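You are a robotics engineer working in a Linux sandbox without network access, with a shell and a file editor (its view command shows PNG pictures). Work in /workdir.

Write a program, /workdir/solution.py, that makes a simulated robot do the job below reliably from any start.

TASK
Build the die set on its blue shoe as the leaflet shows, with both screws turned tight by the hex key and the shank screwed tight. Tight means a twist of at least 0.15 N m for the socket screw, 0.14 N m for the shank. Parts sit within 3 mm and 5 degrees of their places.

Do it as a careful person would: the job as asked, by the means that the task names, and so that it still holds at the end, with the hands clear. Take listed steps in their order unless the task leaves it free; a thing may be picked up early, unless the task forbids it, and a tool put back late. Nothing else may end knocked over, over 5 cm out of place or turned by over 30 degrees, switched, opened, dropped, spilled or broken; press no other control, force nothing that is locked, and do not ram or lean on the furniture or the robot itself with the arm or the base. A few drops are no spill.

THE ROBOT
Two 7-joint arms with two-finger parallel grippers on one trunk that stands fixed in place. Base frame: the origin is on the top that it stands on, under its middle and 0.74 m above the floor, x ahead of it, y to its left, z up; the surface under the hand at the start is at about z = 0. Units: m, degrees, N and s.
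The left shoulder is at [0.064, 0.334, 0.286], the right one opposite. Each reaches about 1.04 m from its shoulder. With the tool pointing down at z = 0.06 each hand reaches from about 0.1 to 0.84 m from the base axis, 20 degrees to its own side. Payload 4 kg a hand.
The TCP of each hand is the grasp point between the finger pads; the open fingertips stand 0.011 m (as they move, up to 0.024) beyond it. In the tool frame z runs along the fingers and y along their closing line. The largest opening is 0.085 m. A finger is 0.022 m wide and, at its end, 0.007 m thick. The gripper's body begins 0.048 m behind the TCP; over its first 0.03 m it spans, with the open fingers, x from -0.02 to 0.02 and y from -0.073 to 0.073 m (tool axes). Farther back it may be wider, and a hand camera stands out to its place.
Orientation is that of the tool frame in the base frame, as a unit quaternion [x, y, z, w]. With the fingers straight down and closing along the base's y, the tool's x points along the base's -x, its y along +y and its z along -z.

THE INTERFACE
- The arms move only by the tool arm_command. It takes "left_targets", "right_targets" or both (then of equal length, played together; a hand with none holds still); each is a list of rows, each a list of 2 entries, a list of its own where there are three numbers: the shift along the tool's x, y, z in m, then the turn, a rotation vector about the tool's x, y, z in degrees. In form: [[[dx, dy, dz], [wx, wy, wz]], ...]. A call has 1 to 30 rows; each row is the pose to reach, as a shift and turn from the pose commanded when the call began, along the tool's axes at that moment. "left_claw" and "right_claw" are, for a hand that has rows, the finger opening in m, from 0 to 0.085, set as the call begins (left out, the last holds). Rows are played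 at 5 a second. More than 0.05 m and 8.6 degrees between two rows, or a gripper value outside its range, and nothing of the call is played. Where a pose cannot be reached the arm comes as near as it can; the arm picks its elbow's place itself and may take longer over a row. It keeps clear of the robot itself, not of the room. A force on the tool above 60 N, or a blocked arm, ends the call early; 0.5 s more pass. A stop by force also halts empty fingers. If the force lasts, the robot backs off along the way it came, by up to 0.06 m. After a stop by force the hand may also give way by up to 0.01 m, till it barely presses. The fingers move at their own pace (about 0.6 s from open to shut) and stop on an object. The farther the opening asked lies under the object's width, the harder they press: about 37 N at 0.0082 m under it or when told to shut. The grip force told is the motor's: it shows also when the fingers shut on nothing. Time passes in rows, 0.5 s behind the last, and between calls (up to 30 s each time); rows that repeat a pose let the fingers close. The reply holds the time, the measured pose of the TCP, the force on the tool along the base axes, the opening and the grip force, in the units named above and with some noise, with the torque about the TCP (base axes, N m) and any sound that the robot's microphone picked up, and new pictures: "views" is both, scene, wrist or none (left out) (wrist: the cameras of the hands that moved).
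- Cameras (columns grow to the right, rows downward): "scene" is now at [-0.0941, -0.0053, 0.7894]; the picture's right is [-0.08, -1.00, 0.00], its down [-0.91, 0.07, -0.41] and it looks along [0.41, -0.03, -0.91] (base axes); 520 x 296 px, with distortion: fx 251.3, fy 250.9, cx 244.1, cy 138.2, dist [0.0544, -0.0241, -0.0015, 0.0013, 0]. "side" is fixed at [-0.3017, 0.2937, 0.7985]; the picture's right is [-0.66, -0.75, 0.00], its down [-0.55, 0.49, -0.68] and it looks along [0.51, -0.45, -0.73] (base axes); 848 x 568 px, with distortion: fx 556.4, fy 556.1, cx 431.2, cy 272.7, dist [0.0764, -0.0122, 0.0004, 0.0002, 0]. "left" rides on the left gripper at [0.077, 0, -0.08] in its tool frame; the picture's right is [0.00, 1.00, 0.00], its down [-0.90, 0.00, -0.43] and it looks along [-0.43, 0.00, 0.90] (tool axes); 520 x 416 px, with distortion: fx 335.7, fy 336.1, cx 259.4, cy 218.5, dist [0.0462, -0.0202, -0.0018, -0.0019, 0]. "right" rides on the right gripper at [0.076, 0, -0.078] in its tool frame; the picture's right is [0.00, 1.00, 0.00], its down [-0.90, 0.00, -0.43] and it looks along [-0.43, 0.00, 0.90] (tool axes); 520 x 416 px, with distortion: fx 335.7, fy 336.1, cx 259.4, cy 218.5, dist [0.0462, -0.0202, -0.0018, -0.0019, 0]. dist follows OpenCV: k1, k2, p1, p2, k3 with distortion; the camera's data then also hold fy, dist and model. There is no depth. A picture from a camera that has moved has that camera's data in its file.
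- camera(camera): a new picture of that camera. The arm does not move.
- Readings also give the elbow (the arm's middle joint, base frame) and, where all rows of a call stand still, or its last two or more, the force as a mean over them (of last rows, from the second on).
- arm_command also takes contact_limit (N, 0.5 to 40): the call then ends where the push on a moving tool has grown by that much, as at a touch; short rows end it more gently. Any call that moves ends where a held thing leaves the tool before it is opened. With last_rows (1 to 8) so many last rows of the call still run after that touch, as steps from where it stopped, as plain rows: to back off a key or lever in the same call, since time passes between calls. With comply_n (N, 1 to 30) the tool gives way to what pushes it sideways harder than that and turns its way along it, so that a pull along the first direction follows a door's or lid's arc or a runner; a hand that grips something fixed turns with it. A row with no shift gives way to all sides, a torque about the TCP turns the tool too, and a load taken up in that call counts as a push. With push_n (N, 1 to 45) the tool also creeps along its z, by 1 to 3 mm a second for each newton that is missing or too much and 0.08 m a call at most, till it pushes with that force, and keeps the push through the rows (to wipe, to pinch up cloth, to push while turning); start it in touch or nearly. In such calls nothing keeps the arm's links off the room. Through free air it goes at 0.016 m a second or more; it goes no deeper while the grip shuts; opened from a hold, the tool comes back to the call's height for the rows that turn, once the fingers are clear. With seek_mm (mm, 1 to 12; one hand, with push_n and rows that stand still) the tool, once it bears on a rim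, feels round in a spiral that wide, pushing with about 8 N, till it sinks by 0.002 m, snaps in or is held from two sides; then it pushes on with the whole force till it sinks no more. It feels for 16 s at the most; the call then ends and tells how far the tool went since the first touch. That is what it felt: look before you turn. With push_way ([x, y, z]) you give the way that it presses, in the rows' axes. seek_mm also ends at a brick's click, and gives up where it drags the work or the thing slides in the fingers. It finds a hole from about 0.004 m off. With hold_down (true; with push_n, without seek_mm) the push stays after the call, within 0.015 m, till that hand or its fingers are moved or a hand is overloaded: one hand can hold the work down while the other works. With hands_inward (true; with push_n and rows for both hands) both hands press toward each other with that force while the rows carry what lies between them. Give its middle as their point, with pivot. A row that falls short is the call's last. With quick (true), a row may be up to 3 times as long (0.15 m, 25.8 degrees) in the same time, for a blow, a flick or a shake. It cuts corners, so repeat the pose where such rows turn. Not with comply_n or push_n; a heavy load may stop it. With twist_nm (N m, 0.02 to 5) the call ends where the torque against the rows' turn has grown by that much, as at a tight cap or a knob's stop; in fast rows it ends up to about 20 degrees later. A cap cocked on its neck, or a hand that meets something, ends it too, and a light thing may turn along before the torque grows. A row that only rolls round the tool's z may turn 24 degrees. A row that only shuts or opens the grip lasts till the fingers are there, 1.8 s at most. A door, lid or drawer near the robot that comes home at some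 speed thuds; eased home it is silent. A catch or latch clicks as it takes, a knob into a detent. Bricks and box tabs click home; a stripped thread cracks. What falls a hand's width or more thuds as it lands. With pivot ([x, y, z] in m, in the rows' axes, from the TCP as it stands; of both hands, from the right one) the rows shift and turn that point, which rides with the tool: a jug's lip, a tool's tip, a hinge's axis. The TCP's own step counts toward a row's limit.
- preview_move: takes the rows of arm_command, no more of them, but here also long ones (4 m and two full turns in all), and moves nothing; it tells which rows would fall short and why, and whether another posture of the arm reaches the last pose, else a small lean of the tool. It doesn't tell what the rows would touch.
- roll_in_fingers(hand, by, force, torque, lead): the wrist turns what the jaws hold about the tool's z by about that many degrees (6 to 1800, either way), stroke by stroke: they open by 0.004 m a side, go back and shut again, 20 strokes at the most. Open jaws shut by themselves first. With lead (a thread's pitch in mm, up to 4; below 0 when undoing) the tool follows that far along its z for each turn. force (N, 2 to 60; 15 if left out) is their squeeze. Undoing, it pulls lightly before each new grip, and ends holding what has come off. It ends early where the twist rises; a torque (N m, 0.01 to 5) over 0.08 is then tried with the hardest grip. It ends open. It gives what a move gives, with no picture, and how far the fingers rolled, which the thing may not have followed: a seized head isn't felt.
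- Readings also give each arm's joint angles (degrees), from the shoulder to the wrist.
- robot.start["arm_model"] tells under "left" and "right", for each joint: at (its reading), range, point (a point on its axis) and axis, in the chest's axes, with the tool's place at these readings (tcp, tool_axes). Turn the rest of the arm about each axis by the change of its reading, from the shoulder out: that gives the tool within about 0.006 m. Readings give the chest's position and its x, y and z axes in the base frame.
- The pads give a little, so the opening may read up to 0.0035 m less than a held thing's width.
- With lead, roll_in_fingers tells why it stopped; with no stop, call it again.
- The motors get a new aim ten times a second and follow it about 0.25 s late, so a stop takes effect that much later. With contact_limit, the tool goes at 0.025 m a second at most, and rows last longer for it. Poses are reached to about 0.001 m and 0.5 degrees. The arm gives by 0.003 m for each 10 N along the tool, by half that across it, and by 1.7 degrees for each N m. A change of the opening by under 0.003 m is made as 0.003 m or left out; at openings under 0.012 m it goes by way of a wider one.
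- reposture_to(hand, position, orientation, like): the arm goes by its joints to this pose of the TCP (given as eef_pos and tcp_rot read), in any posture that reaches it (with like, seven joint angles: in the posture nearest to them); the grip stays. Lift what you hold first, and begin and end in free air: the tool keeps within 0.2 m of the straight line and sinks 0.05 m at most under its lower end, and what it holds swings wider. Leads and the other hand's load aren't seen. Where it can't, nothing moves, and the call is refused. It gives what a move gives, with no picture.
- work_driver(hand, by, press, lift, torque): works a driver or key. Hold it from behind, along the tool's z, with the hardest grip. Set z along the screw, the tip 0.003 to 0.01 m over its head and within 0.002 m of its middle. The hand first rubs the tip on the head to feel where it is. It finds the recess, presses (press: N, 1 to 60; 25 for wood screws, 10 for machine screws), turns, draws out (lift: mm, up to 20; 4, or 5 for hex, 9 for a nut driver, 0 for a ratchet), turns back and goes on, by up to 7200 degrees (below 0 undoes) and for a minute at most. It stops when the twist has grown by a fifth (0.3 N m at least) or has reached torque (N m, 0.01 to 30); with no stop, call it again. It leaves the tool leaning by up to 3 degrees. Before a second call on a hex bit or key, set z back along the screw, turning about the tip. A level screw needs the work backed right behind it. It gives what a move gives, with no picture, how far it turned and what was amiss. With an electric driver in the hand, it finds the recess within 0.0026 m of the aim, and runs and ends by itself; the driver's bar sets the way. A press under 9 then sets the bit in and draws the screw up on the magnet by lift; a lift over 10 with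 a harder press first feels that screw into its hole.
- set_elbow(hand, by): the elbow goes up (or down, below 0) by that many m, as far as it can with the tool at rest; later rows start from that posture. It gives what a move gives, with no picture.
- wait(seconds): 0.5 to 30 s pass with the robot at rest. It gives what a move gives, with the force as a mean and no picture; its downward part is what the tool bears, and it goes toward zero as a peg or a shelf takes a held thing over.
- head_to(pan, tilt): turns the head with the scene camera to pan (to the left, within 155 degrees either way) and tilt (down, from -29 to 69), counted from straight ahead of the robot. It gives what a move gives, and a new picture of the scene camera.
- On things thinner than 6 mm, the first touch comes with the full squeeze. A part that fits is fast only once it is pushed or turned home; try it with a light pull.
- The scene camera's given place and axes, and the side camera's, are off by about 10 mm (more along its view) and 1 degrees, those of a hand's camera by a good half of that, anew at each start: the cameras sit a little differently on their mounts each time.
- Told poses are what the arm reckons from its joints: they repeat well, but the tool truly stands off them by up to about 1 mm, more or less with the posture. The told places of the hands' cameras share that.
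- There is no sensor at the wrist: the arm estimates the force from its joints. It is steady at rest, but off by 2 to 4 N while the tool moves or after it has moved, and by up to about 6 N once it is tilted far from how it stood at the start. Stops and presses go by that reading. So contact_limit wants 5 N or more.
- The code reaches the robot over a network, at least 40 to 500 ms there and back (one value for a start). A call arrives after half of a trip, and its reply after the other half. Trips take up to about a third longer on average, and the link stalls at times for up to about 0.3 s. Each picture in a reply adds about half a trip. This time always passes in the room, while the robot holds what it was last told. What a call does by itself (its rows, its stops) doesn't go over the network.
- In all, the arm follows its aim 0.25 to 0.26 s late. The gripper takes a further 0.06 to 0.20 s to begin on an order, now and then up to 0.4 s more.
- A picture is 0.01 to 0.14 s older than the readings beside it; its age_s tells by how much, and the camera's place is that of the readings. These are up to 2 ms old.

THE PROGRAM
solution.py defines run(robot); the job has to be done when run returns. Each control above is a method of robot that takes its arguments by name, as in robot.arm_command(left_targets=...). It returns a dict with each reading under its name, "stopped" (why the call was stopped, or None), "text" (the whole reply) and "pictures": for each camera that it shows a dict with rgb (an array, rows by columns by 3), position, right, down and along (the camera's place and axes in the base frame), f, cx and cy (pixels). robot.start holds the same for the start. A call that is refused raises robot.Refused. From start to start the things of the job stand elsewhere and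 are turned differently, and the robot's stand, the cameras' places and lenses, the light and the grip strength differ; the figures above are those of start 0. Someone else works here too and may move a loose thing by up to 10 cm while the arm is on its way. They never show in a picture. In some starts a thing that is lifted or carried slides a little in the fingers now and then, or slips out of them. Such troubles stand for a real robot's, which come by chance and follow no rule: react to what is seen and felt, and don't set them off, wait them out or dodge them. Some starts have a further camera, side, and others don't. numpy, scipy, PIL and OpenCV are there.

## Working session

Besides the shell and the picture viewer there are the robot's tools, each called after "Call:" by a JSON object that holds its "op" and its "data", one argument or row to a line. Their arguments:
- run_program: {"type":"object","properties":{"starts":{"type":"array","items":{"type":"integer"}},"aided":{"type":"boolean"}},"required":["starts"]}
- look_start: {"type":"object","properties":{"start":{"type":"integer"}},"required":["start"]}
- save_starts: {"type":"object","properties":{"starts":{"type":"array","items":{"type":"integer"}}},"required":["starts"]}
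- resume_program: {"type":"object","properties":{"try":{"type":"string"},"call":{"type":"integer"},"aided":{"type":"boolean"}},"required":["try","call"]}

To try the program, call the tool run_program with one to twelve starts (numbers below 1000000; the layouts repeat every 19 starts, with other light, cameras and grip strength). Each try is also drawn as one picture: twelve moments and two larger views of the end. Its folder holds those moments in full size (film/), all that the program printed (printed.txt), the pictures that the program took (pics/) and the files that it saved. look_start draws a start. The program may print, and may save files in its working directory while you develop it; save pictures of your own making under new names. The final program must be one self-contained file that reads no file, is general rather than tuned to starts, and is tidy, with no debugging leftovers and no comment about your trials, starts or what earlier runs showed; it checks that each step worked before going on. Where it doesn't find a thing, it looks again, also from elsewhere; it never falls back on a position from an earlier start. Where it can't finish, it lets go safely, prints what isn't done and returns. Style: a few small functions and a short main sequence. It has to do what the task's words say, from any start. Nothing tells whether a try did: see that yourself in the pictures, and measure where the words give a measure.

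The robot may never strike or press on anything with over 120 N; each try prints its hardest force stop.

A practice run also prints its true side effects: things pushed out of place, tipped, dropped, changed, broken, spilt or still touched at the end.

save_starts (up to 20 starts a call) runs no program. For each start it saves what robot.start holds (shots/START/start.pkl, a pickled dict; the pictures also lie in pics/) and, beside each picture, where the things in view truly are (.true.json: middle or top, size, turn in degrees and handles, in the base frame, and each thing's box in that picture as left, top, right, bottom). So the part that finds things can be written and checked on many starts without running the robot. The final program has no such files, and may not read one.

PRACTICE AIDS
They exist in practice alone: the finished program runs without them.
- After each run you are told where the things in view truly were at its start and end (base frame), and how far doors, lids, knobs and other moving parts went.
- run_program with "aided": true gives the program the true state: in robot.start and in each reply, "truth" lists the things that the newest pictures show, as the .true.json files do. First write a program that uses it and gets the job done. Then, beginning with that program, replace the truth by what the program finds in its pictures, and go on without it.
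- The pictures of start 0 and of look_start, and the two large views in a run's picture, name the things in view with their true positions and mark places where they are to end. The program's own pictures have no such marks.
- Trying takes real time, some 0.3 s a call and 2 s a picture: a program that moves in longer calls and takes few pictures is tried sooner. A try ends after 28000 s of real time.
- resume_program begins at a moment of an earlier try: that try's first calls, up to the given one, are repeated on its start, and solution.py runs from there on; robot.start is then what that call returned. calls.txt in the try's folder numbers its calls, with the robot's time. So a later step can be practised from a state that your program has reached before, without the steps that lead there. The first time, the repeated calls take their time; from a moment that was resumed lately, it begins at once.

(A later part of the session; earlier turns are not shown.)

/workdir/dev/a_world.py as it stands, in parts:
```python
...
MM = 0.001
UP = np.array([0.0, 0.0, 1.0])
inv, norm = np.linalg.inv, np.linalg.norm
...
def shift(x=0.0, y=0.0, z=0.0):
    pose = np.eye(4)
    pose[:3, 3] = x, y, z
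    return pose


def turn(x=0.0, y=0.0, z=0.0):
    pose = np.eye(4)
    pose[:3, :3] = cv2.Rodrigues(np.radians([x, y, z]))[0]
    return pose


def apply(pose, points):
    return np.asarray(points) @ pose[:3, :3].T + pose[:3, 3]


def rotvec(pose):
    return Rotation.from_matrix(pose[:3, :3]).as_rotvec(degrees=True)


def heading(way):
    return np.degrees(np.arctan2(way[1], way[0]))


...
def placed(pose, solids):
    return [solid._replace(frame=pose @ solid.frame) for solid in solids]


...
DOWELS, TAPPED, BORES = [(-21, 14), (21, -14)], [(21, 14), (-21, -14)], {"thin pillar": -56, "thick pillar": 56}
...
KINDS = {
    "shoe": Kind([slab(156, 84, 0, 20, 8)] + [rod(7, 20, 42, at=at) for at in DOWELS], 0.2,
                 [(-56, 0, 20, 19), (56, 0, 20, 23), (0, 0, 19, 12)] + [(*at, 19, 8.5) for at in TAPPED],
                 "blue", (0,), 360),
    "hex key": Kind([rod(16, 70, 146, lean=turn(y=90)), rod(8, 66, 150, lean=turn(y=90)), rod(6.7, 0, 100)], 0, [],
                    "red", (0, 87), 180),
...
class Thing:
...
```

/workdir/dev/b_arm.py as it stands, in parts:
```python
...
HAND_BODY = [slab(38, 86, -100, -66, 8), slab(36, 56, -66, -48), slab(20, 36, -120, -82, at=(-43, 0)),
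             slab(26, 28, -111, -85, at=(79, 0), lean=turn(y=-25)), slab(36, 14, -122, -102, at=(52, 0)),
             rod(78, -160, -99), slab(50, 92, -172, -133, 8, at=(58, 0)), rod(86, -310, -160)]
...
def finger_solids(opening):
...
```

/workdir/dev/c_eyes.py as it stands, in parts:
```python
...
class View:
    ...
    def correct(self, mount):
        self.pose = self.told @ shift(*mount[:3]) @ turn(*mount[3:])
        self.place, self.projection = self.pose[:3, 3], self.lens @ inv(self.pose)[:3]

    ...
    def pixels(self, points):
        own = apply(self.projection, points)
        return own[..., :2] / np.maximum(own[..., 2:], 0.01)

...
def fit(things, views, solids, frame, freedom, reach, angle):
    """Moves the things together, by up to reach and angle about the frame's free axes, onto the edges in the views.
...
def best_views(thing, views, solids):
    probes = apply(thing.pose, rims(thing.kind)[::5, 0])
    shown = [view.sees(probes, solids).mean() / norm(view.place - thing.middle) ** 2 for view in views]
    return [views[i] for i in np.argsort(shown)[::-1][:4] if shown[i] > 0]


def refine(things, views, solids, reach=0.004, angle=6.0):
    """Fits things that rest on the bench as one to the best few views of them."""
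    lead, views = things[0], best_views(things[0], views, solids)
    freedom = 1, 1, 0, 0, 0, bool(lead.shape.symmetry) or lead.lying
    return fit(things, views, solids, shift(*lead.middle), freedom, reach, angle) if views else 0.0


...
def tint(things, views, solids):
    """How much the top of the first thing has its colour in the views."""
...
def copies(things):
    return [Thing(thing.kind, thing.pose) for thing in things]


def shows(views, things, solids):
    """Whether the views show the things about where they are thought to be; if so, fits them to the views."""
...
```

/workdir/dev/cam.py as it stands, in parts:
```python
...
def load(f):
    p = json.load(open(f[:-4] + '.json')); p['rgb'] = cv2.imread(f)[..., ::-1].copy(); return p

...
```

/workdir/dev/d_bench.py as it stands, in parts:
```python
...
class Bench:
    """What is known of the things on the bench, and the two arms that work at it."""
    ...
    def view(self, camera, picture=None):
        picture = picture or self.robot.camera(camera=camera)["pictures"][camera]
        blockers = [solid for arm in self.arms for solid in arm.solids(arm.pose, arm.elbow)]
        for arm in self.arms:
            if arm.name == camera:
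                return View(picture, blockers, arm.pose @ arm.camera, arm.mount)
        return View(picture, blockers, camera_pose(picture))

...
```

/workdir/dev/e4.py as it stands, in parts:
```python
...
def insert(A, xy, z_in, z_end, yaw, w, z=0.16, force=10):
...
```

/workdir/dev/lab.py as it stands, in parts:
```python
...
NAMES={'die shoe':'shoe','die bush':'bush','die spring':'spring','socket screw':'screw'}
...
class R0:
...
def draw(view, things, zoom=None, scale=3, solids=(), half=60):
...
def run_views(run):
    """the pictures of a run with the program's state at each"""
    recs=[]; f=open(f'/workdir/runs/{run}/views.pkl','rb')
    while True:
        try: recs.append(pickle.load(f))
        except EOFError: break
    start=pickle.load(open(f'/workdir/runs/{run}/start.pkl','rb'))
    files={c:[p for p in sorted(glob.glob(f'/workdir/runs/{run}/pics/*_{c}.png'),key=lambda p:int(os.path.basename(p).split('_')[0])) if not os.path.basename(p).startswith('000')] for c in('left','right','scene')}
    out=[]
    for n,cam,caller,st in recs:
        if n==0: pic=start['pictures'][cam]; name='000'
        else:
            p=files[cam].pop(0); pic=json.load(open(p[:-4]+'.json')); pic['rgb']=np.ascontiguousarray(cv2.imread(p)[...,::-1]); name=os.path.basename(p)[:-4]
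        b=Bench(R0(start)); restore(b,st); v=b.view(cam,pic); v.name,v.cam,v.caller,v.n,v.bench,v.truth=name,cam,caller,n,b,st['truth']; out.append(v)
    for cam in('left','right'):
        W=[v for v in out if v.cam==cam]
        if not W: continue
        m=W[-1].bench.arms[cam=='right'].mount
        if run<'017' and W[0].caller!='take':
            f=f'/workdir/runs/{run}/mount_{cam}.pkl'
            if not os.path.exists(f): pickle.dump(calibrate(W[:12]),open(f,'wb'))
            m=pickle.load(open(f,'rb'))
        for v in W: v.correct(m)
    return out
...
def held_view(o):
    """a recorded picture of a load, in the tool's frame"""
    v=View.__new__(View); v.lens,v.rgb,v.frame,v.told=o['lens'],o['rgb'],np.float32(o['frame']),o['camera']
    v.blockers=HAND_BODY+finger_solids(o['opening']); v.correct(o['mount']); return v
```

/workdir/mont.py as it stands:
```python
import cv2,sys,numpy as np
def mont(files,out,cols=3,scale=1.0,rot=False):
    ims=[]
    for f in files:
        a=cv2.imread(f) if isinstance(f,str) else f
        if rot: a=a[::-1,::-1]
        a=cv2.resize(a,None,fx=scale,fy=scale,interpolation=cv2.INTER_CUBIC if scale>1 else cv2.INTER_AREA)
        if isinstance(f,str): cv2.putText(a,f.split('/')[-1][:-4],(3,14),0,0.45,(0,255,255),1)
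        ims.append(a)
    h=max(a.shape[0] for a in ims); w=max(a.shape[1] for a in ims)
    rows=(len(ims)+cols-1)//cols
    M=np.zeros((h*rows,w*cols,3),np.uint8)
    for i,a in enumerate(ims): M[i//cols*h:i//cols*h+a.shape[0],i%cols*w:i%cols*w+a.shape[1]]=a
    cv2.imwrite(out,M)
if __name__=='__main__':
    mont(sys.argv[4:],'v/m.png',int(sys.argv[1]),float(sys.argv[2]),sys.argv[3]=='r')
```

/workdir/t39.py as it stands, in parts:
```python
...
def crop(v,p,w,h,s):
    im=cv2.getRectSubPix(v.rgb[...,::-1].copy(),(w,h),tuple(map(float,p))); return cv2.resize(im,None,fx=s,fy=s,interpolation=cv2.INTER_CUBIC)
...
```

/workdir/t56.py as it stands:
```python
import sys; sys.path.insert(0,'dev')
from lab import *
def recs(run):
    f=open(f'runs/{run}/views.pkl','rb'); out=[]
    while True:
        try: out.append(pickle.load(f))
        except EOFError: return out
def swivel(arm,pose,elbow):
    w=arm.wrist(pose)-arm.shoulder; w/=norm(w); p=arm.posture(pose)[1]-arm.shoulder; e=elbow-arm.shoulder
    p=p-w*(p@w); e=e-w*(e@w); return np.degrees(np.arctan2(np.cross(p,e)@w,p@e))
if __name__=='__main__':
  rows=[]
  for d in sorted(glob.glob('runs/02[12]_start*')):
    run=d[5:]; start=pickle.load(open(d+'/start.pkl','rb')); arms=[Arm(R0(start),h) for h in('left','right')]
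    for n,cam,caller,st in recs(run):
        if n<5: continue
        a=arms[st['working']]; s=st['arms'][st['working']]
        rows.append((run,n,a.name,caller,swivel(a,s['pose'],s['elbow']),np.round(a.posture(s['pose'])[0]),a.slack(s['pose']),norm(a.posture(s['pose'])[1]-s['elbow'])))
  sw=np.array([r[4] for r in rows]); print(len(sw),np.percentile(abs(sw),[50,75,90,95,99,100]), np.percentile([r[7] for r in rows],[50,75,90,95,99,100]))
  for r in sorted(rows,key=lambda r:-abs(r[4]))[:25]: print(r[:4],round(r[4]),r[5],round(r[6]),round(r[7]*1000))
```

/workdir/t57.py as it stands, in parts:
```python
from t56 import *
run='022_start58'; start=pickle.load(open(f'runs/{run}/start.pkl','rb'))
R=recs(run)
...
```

```bash
cd /workdir; cat > t58.py <<'E'
from t56 import *
def some_views(run,want):
    R=recs(run); start=pickle.load(open(f'runs/{run}/start.pkl','rb'))
    files={c:[p for p in sorted(glob.glob(f'runs/{run}/pics/*_{c}.png'),key=lambda p:int(os.path.basename(p).split('_')[0])) if not os.path.basename(p).startswith('000')] for c in('left','right','scene')}
    for n,cam,caller,st in R:
        if n==0: continue
        p=files[cam].pop(0)
        if not want(n,cam,caller,st): continue
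        pic=json.load(open(p[:-4]+'.json')); pic['rgb']=np.ascontiguousarray(cv2.imread(p)[...,::-1])
        b=Bench(R0(start)); restore(b,st)
        for a,d in zip(b.arms,R[-1][3]['arms']): a.mount=d['mount']
        v=b.view(cam,pic); v.cam,v.caller,v.n,v.bench,v.truth,v.run=cam,caller,n,b,st['truth'],run
        yield v
if __name__=='__main__':
  out=[]
  for d in sorted(glob.glob('runs/02[012]_start*')):
    run=d[5:]
    def want(n,cam,caller,st):
        a=st['arms'][st['working']]
        return caller=='hover' and a['load'] and not(a['load'][0]=='hex key' and a['hold']>0.1)
    try:
      for v in some_views(run,want):
        a=v.bench.working
        c=[t for t in v.truth if NAMES.get(t['name'],t['name'])==a.load.kind]
        if not c: continue
        t=min(c,key=lambda t:norm(a.load.middle-t['centre']))
        out.append(dict(run=run,n=v.n,kind=a.load.kind,lens=v.lens,rgb=v.rgb,frame=v.frame.astype(np.uint8),camera=a.pose@a.camera,mount=a.mount,pose=a.pose,grip=a.grip,hold=a.hold,opening=a.opening,centre=np.array(t['centre']),tilt=t['tilt'],yaw=t['yaw'],die=[(x.kind,x.pose) for x in v.bench.die]))
    except Exception as e: print(run,repr(e))
  pickle.dump(out,open('held22.pkl','wb')); print(len(out),Counter(o['kind'] for o in out))
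E
timeout 550 python3 t58.py; ls runs | tail -50 | tr '\n' ' '
```

```text
285 Counter({'screw': 71, 'bush': 40, 'shank': 39, 'spring': 27, 'die block': 25, 'stripper plate': 23, 'punch': 19, 'thin pillar': 14, 'thick pillar': 13, 'top plate': 13, 'hex key': 1})
010_start3 010_start6 010_start7 011_start25 012_start25 013_start6 014_start11 014_start13 014_start2 014_start3 015_start2 016_start2 017_start31 017_start32 017_start33 017_start34 017_start35 017_start36 017_start37 017_start38 017_start39 017_start40 017_start42 017_start43 019_start37 020_start33 021_start31 021_start34 021_start44 021_start45 021_start46 021_start47 021_start48 021_start49 021_start51 021_start52 021_start58 021_start59 022_start34 022_start44 022_start46 022_start48 022_start49 022_start54 022_start56 022_start57 022_start58 022_start60 022_start61 022_start62 
```

```bash
cd /workdir; cat > t59.py <<'E'
import sys; sys.path.insert(0,'dev')
from lab import *
D=pickle.load(open('held22.pkl','rb'))
def setup(o):
    v=held_view(o); v.told=o['camera']; v.blockers=placed(o['pose'],HAND_BODY+finger_solids(o['opening'])); v.correct(o['mount'])
    return v,Thing(o['kind'],o['pose']@o['grip'])
def tilt(t): return np.degrees(np.arccos(np.clip(t.pose[2,2],-1,1)))
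def err(o,t): return (inv(turn(z=heading(o['pose'][:,1])-90))[:3,:3]@(t.middle-o['centre']))*1000
def pads_of(o,t): return shift(*apply(t.pose,UP*o['hold']))@turn(z=heading(o['pose'][:,1])-90)
if __name__=='__main__':
  res=[]
  for i,o in enumerate(D):
    v,t=setup(o); held,slid=copies([t]*2); pads=pads_of(o,t); fr=(0,0,1,0,1,0)
    a=fit([slid],[v],[],pads,fr,0.01,12); b=fit([held],[v],[],pads,fr,0.001,1)
    m=inv(pads)@slid.pose@inv(t.pose)@pads
    res.append((i,a,b,err(o,t),err(o,slid),m[2,3]*1000,rotvec(m)[1],abs(tilt(t)-o['tilt']),abs(tilt(slid)-o['tilt'])))
  for k in Counter(o['kind'] for o in D):
    print('==',k)
    for i,a,b,e0,e1,dz,ry,t0,t1 in res:
        o=D[i]
        if o['kind']==k and (a>b+0.03 or norm(e0[[0,2]])>2.2 or t0>2.5):
            print(f"{i:3d} {o['run'][1:3]}_{o['run'][9:]} p{np.degrees(np.arcsin(o['pose'][2,0])):3.0f} t{o['tilt']:3d} f{a*100:.0f}/{b*100:.0f} dz{dz:5.1f} r{ry:5.1f} | {e0[0]:4.1f} {e0[2]:4.1f} t{t0:2.0f} -> {e1[0]:4.1f} {e1[2]:4.1f} t{t1:2.0f}", 'BAD' if (a>b+0.06 and norm(e1[[0,2]])+t1/3>2.5) else 'MISS' if a<=b+0.06 and norm(e0[[0,2]])+t0/3>2.5 else '')
E
python3 t59.py
```

```text
== die block
 36 21_44 p 15 t  1 f36/12 dz -6.0 r  1.5 |  0.0  5.9 t 1 ->  0.1 -0.1 t 0 
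112 22_34 p  0 t  1 f30/7 dz -6.0 r  0.2 |  0.9  5.4 t 1 ->  0.9 -0.6 t 1 
128 22_44 p 15 t  0 f37/15 dz -5.4 r  0.7 | -0.5  5.8 t 0 -> -0.5  0.4 t 1 
== bush
 63 21_47 p  0 t  1 f38/35 dz  0.6 r -2.4 | -0.5 -0.4 t 1 -> -0.3  0.2 t 1 
== stripper plate
163 22_48 p  0 t  0 f45/40 dz -2.0 r  0.0 | -1.5  2.5 t 0 -> -1.5  0.5 t 0 MISS
164 22_48 p  0 t  0 f45/42 dz -1.8 r  0.0 | -1.4  2.7 t 0 -> -1.4  0.9 t 0 MISS
166 22_48 p  0 t  0 f45/44 dz -1.8 r -0.5 | -1.6  2.0 t 0 -> -1.6  0.2 t 0 MISS
== screw
 41 21_44 p 57 t  1 f29/24 dz  1.0 r  3.2 | -0.2  3.1 t 1 -> -1.3  4.1 t 2 MISS
 46 21_45 p 56 t  1 f24/19 dz  1.8 r -4.8 |  0.8 -0.2 t 1 ->  2.4  1.7 t 4 
103 21_58 p -0 t 86 f12/8 dz -7.3 r -4.0 | -0.4  0.2 t 0 -> -0.1 -7.1 t 0 
131 22_44 p 20 t 86 f39/36 dz -3.1 r  2.1 |  1.1 -0.3 t 0 ->  1.2 -3.0 t 2 
134 22_44 p 56 t  2 f30/29 dz  0.2 r  0.3 | -0.5  2.5 t 2 -> -0.6  2.7 t 2 MISS
149 22_46 p 56 t  2 f28/21 dz  3.3 r -5.9 |  1.6  0.6 t 2 ->  3.5  4.0 t 4 BAD
150 22_46 p 62 t  4 f30/18 dz  0.4 r  5.4 |  3.4  4.2 t 4 ->  1.6  4.7 t 2 BAD
185 22_54 p 20 t 86 f26/20 dz  4.0 r  5.8 | -2.0  0.6 t 0 -> -1.9  3.2 t 6 BAD
202 22_56 p 56 t  1 f34/27 dz -1.6 r -4.6 | -0.7 -0.4 t 1 ->  0.8 -1.9 t 4 BAD
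215 22_57 p 46 t  0 f30/21 dz -0.7 r -3.5 |  0.5 -1.2 t 0 ->  1.6 -1.9 t 4 BAD
217 22_57 p 46 t  1 f24/16 dz-11.1 r  5.5 |  0.4  0.3 t 1 -> -1.5 -10.8 t 4 BAD
218 22_57 p 41 t  8 f20/22 dz  1.7 r  3.1 | -1.4 -10.4 t 8 -> -2.5 -8.7 t 5 MISS
219 22_57 p 40 t 12 f22/19 dz  4.2 r  8.1 | -2.7 -10.8 t12 -> -5.3 -6.4 t 4 MISS
220 22_57 p 41 t 17 f25/15 dz  3.4 r 10.9 | -5.0 -11.6 t17 -> -8.7 -7.8 t 6 BAD
224 22_58 p -0 t 86 f12/6 dz -9.0 r -1.4 | -0.4 -0.3 t 0 -> -0.2 -9.3 t 0 BAD
226 22_58 p 20 t 83 f25/22 dz -2.4 r -5.3 |  1.4 -0.4 t 3 ->  1.3 -1.6 t 2 
252 22_61 p 46 t  1 f27/20 dz -0.3 r -4.3 |  0.8  1.4 t 1 ->  2.2  1.2 t 3 BAD
253 22_61 p 50 t  4 f20/19 dz  3.8 r 13.8 |  2.1  0.1 t 4 -> -2.3  4.5 t10 MISS
275 22_62 p -0 t 83 f10/6 dz -2.7 r  5.7 |  2.9  0.8 t 3 ->  2.6 -3.8 t 2 MISS
== thin pillar
  7 21_31 p 70 t179 f27/26 dz -0.2 r -1.4 | -0.2 -0.9 t179 ->  0.6 -1.1 t178 MISS
  8 21_31 p  0 t180 f32/32 dz  0.0 r -0.5 |  1.0 -0.5 t180 ->  1.3 -0.5 t179 MISS
== thick pillar
== spring
== top plate
== punch
== shank
 33 21_34 p -1 t 89 f9/6 dz  6.8 r -7.7 | -0.1 -0.9 t17 -> -0.2  5.9 t17 MISS
 54 21_45 p  0 t 92 f9/8 dz  0.0 r  1.7 |  0.0  5.3 t14 ->  0.0  5.3 t14 MISS
 77 21_47 p  0 t  0 f29/12 dz -3.1 r  1.9 |  0.3  2.8 t 0 -> -0.3 -0.3 t 2 
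126 22_34 p 66 t  1 f17/17 dz  1.0 r -1.9 |  2.1  1.1 t 1 ->  2.7  2.1 t 1 MISS
143 22_44 p 76 t  0 f30/31 dz  0.2 r  0.7 |  2.6  3.2 t 0 ->  2.4  3.4 t 1 MISS
246 22_60 p  0 t106 f30/27 dz  0.4 r -1.9 | -0.7  0.3 t 0 -> -0.8  0.1 t 2 
247 22_60 p 66 t  1 f30/31 dz  0.4 r -2.2 |  1.2  2.4 t 1 ->  1.9  2.8 t 1 MISS
268 22_61 p  0 t105 f25/19 dz -0.9 r -1.3 |  0.1  0.8 t 1 -> -0.0 -0.5 t 0 
== hex key
135 22_44 p 47 t  1 f28/28 dz  0.6 r  0.0 | -0.2 -4.5 t 1 -> -0.2 -4.0 t 1 MISS
```

```bash
cd /workdir; cat > t60.py <<'E'
from t59 import *
ims=[]
for i in map(int,sys.argv[1:]):
    o=D[i]; v,t=setup(o)
    ims.append(np.vstack([draw(v,[],t.middle,3,half=55),draw(v,[t],t.middle,3,half=55)]))
cv2.imwrite('v/a.png',np.hstack(ims))
E
python3 t60.py 217 215 149 41 252
```

```text
(no output)
```

View /workdir/v/a.png

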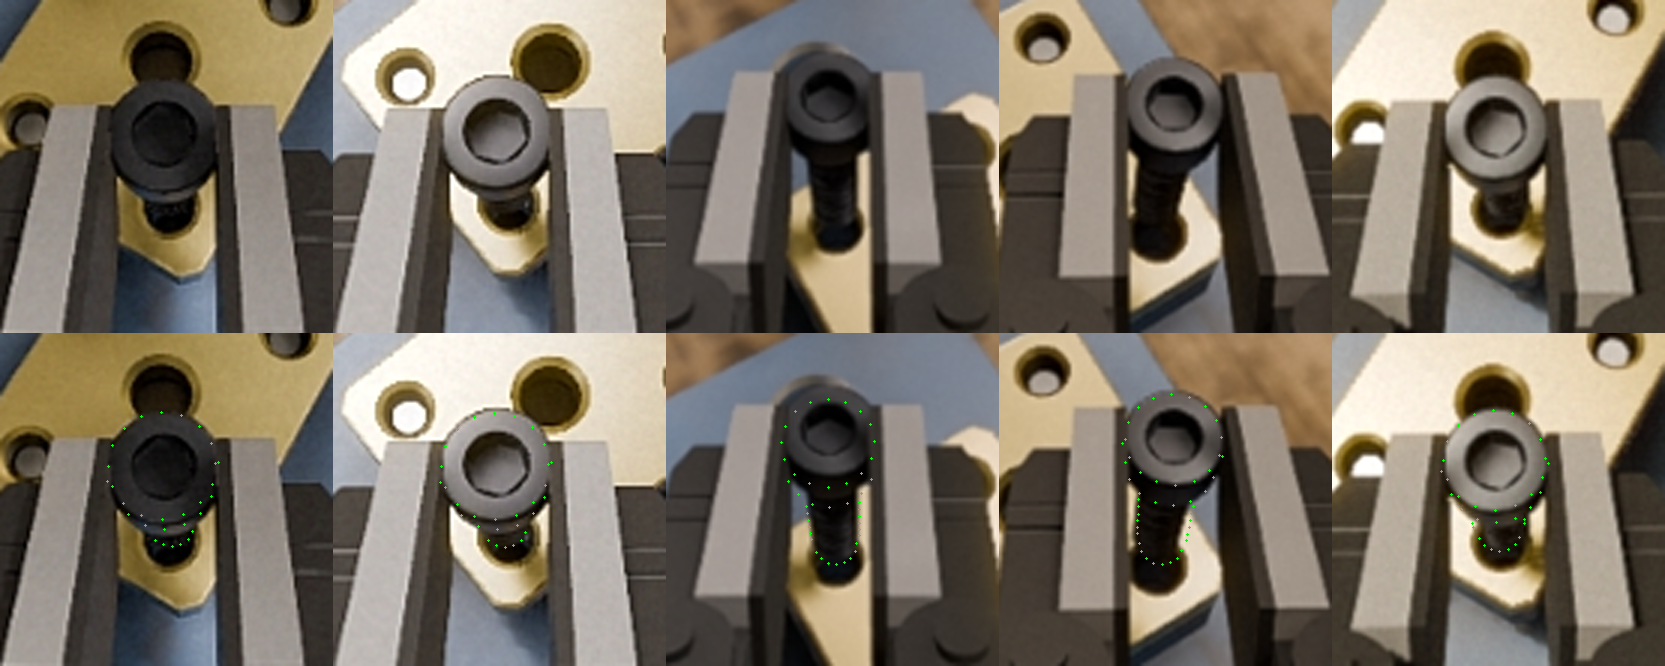

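```bash
cd /workdir; cat > t61.py <<'E'
from t58 import *
NEXT={4:('screw',(*TAPPED[0],17)),5:('screw',(*TAPPED[1],17)),6:('thin pillar',(-56,0,3)),7:('thick pillar',(56,0,3)),8:('spring',(-56,0,20)),9:('spring',(56,0,20)),10:('top plate',(0,0,70)),11:('punch',(0,0,44)),12:('shank',(0,0,88)),2:('bush',(0,0,20))}
out=[]
for d in sorted(glob.glob('runs/02[12]_start*')):
    run=d[5:]
    for v in some_views(run,lambda n,cam,caller,st: caller=='sits'):
        b=v.bench; die=b.die; v.bench=None; v.colours={k:np.float16(c) for k,c in v.colours.items()}
        t=die[-1]; c=[x for x in v.truth if NAMES.get(x['name'],x['name'])==t.kind]
        there=bool(c) and min(norm(t.middle-x['centre']) for x in c)<0.004
        v.colours={k:np.float32(c) for k,c in v.colours.items()}
        cases=[(Thing(t.kind,t.pose),b.solids(t),there)]
        if len(die) in NEXT:
            k,p=NEXT[len(die)]; cases.append((Thing(k,die[0].pose@shift(*np.array(p)*MM)),b.solids(),False))
        for thing,solids,there in cases:
            m=thing.middle; near=copies([thing]); e=refine(near,[v],solids); ok=shows([v],[thing],solids)
            out.append((thing.kind,there,ok and norm(thing.middle-m)<0.003,e,tint([thing],[v],solids),norm(thing.middle-m),run,v.n))
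pickle.dump(out,open('sits22.pkl','wb'))
for k in KINDS:
    for there in (True,False):
        S=[o for o in out if o[0]==k and o[1]==there]
        if S: print(k,there,len(S),'accepted',sum(o[2] for o in S),'edge',np.percentile([o[3] for o in S],[0,10,50,90,100]).round(2),'tint',np.percentile([o[4] for o in S],[0,10,50,90,100]).round(2))
for o in out:
    if o[1]!=o[2]: print(o[0],o[1],round(o[3],2),round(o[4],2),round(o[5]*1000,1),o[6:],end='; ')
E
timeout 570 python3 t61.py
```

```text
spring True 26 accepted 26 edge [0.26 0.28 0.32 0.35 0.37] tint [0.95 0.96 0.97 0.98 0.98]
spring False 26 accepted 0 edge [0.   0.   0.02 0.12 0.26] tint [0.   0.   0.   0.   0.07]
stripper plate True 19 accepted 19 edge [0.36 0.36 0.43 0.47 0.47] tint [0.76 0.76 0.82 0.86 0.92]
top plate True 13 accepted 13 edge [0.24 0.26 0.33 0.35 0.35] tint [0.59 0.63 0.74 0.77 0.78]
top plate False 13 accepted 0 edge [0.07 0.11 0.12 0.14 0.14] tint [0.19 0.23 0.29 0.4  0.43]
die block True 24 accepted 24 edge [0.26 0.31 0.4  0.45 0.46] tint [0.98 0.99 0.99 0.99 1.  ]
thick pillar True 13 accepted 13 edge [0.2  0.24 0.3  0.34 0.37] tint [0.52 0.58 0.63 0.72 0.8 ]
thick pillar False 13 accepted 0 edge [0.   0.   0.   0.06 0.07] tint [0.   0.   0.   0.   0.05]
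thin pillar True 13 accepted 13 edge [0.25 0.27 0.3  0.37 0.41] tint [0.5  0.54 0.7  0.91 0.93]
thin pillar False 16 accepted 0 edge [0.   0.   0.03 0.06 0.11] tint [0.   0.   0.49 0.96 0.96]
shank True 26 accepted 26 edge [0.2  0.21 0.28 0.32 0.34] tint [0.81 0.85 0.89 0.96 0.97]
shank False 13 accepted 0 edge [0.05 0.06 0.09 0.12 0.13] tint [0.63 0.63 0.69 0.91 0.96]
screw True 33 accepted 33 edge [0.22 0.24 0.27 0.29 0.35] tint [0.01 0.02 0.09 0.34 0.45]
screw False 38 accepted 4 edge [0.   0.   0.13 0.23 0.28] tint [0.   0.   0.   0.13 0.16]
punch True 13 accepted 13 edge [0.19 0.23 0.31 0.36 0.36] tint [0.96 0.98 0.98 0.98 0.98]
punch False 13 accepted 5 edge [0.11 0.12 0.16 0.18 0.22] tint [0.88 0.89 0.92 0.95 0.96]
bush False 24 accepted 19 edge [0.15 0.16 0.2  0.22 0.24] tint [0.89 0.91 0.96 0.98 0.98]
bush False 0.17 0.91 0.3 ('021_start31', 114); screw False 0.21 0.03 2.3 ('021_start34', 284); bush False 0.15 0.97 2.5 ('021_start44', 181); bush False 0.2 0.94 0.8 ('021_start45', 109); bush False 0.2 0.93 3.0 ('021_start46', 168); bush False 0.2 0.98 1.1 ('021_start47', 112); punch False 0.17 0.96 2.4 ('021_start47', 822); bush False 0.22 0.97 2.7 ('021_start48', 106); bush False 0.22 0.92 2.9 ('021_start49', 110); bush False 0.22 0.96 2.6 ('021_start51', 178); bush False 0.19 0.98 2.9 ('021_start59', 173); bush False 0.17 0.97 0.9 ('022_start34', 114); bush False 0.16 0.97 1.4 ('022_start44', 105); punch False 0.18 0.95 1.6 ('022_start44', 1491); bush False 0.19 0.94 2.9 ('022_start46', 108); punch False 0.17 0.95 1.5 ('022_start46', 620); bush False 0.19 0.91 2.6 ('022_start49', 105); punch False 0.16 0.92 1.6 ('022_start49', 679); bush False 0.24 0.98 3.0 ('022_start54', 182); screw False 0.21 0.0 2.1 ('022_start54', 267); bush False 0.17 0.92 0.6 ('022_start56',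 112); bush False 0.2 0.89 0.6 ('022_start57', 112); screw False 0.23 0.0 2.0 ('022_start57', 183); screw False 0.23 0.11 1.9 ('022_start57', 244); bush False 0.15 0.9 0.8 ('022_start60', 110); bush False 0.17 0.95 0.5 ('022_start61', 107); bush False 0.21 0.95 1.3 ('022_start62', 115); punch False 0.16 0.95 1.9 ('022_start62', 644); 
```

```bash
cd /workdir; cat > t62.py <<'E'
from t58 import *
out=[]
for d in sorted(glob.glob('runs/02[12]_start*')):
    run=d[5:]
    for v in some_views(run,lambda n,cam,caller,st: caller=='sits' and len(st['die']) in (4,5)):
        b=v.bench; die=b.die
        t=die[-1]; c=[x for x in v.truth if NAMES.get(x['name'],x['name'])==t.kind]
        there=bool(c) and min(norm(t.middle-x['centre']) for x in c)<0.004
        cases=[(Thing(t.kind,t.pose),b.solids(t),there)]
        if len(die)==4: cases.append((Thing('screw',die[0].pose@shift(*np.array((*TAPPED[1],17))*MM)),b.solids(),False))
        for thing,solids,there in cases:
            m=thing.middle; ok=shows([v],[thing],solids); r=[]
            for col in('grey','brass'):
                thing.shape=thing.shape._replace(colour=col); r.append(tint([thing],[v],solids))
            out.append((there,ok,norm(thing.middle-m)*1000,*r))
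for there in(True,False):
    S=np.array([o[2:] for o in out if o[0]==there and o[1]]); print(there,len(S)); print(np.percentile(S,[0,10,50,90,100],axis=0).T.round(2))
E
timeout 570 python3 t62.py
```

```text
True 37
[[0.15 0.16 0.34 0.62 1.15]
 [0.26 0.3  0.63 0.81 0.85]
 [0.08 0.15 0.76 0.85 0.92]]
False 6
[[4.02 4.19 4.96 5.34 5.59]
 [0.38 0.39 0.43 0.64 0.71]
 [0.58 0.58 0.69 0.72 0.74]]
```

```bash
cd /workdir; mkdir -p old22 && cp dev/[a-e]_*.py old22/; cat ed.py; cat t47.py; cat > t63.py <<'E'
from t58 import *
ims=[]
for run,lo,hi in (('022_start48',180,241),('022_start57',566,628)):
    V=list(some_views(run,lambda n,cam,caller,st: lo<=n<=hi and caller=='sweep')); b=V[-1].bench
    for v in best_views(b.die[0],V,[])[:3]:
        c=v.pixels(b.die[0].middle); crop=lambda im: cv2.resize(cv2.getRectSubPix(np.float32(im),(140,140),tuple(map(float,c))),None,fx=2,fy=2)
        g=lambda m: np.dstack([crop(m)*255]*3)
        blue=2*v.colours['blue']-v.colours['grey']
        ims.append(np.vstack([crop(v.rgb)[...,::-1],g(v.colours['grey']*(1-blue)),g(v.colours['dark']*(1-blue)),g(v.colours['brass'])]))
cv2.imwrite('v/a.png',np.hstack(ims))
E
python3 t63.py
```

```text
def sub(f,a,b):
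    f='dev/'+{'a':'a_world','b':'b_arm','c':'c_eyes','d':'d_bench','e':'e_build'}.get(f,f)+'.py'
    s=open(f).read(); assert s.count(a)==1,(f,s.count(a),a); open(f,'w').write(s.replace(a,b))
def between(f,a,z,b):
    f='dev/'+{'a':'a_world','b':'b_arm','c':'c_eyes','d':'d_bench','e':'e_build'}.get(f,f)+'.py'
    s=open(f).read(); assert s.count(a)==1,(f,s.count(a),a); i=s.index(a); j=s.index(z,i+1) if z else len(s); open(f,'w').write(s[:i]+b+s[j:])
"""finder on all recorded first surveys"""
import sys; sys.path.insert(0,'dev')
from lab import *
_find=find
def find2(kind,views,solids,area):
    t=_find(kind,views,solids,area); return t
for run in sys.argv[1:]:
    t0=time.time()
    if run.startswith('009'):
        n=int(run.split('start')[1]); views,T,truth,start,m=survey_data(n); V=views['left']+views['right']
        b=Bench(R0(start)); sh=[t for t in T if t.kind=='shoe'][0]; b.frame=sh.pose@turn(z=0 if sh.pose[0,1]>0 else 180)
        lf=[t for t in truth if t['name']=='leaflet'][0]; L=Thing('leaflet',shift(*lf['centre'][:2])@turn(z=lf['yaw'])@shift(0,-0.03)); refine([L],V,[],0.03,4)
        b.fixed+=placed(b.frame,BACK)+[s._replace(half=s.half+[0.04,0.012,0]) for s in L.solids]
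    else:
        A=run_views(run); k=[i for i,v in enumerate(A) if v.caller=='take'][0]; V=[v for v in A[:k] if v.cam!='scene'][:24]
        b=A[k].bench; b.die=[]; b.loose=[]; b.racks={}; truth=[t for v in V for t in v.truth]+A[0].truth; T=true_things(truth)
    t0=time.time(); miss=take_stock(b,V); out=[]
    for t in b.die+b.loose:
        c=[u for u in T if u.kind==t.kind]
        if not c: continue
        u=min(c,key=lambda u:norm(u.middle[:2]-t.middle[:2])); e=norm(u.middle[:2]-t.middle[:2]); a=np.degrees(np.arccos(np.clip(u.pose[:,2]@t.pose[:,2],-1,1)))
        if e>0.004 or a>25: out.append(f'{t.kind} {e*1000:.0f}mm {a:.0f}deg')
    print(run,f'{time.time()-t0:.0f}s missing',miss,out,flush=True)[ WARN:0@2.633] global loadsave.cpp:1063 imwrite_ Unsupported depth image for selected encoder is fallbacked to CV_8U.
```

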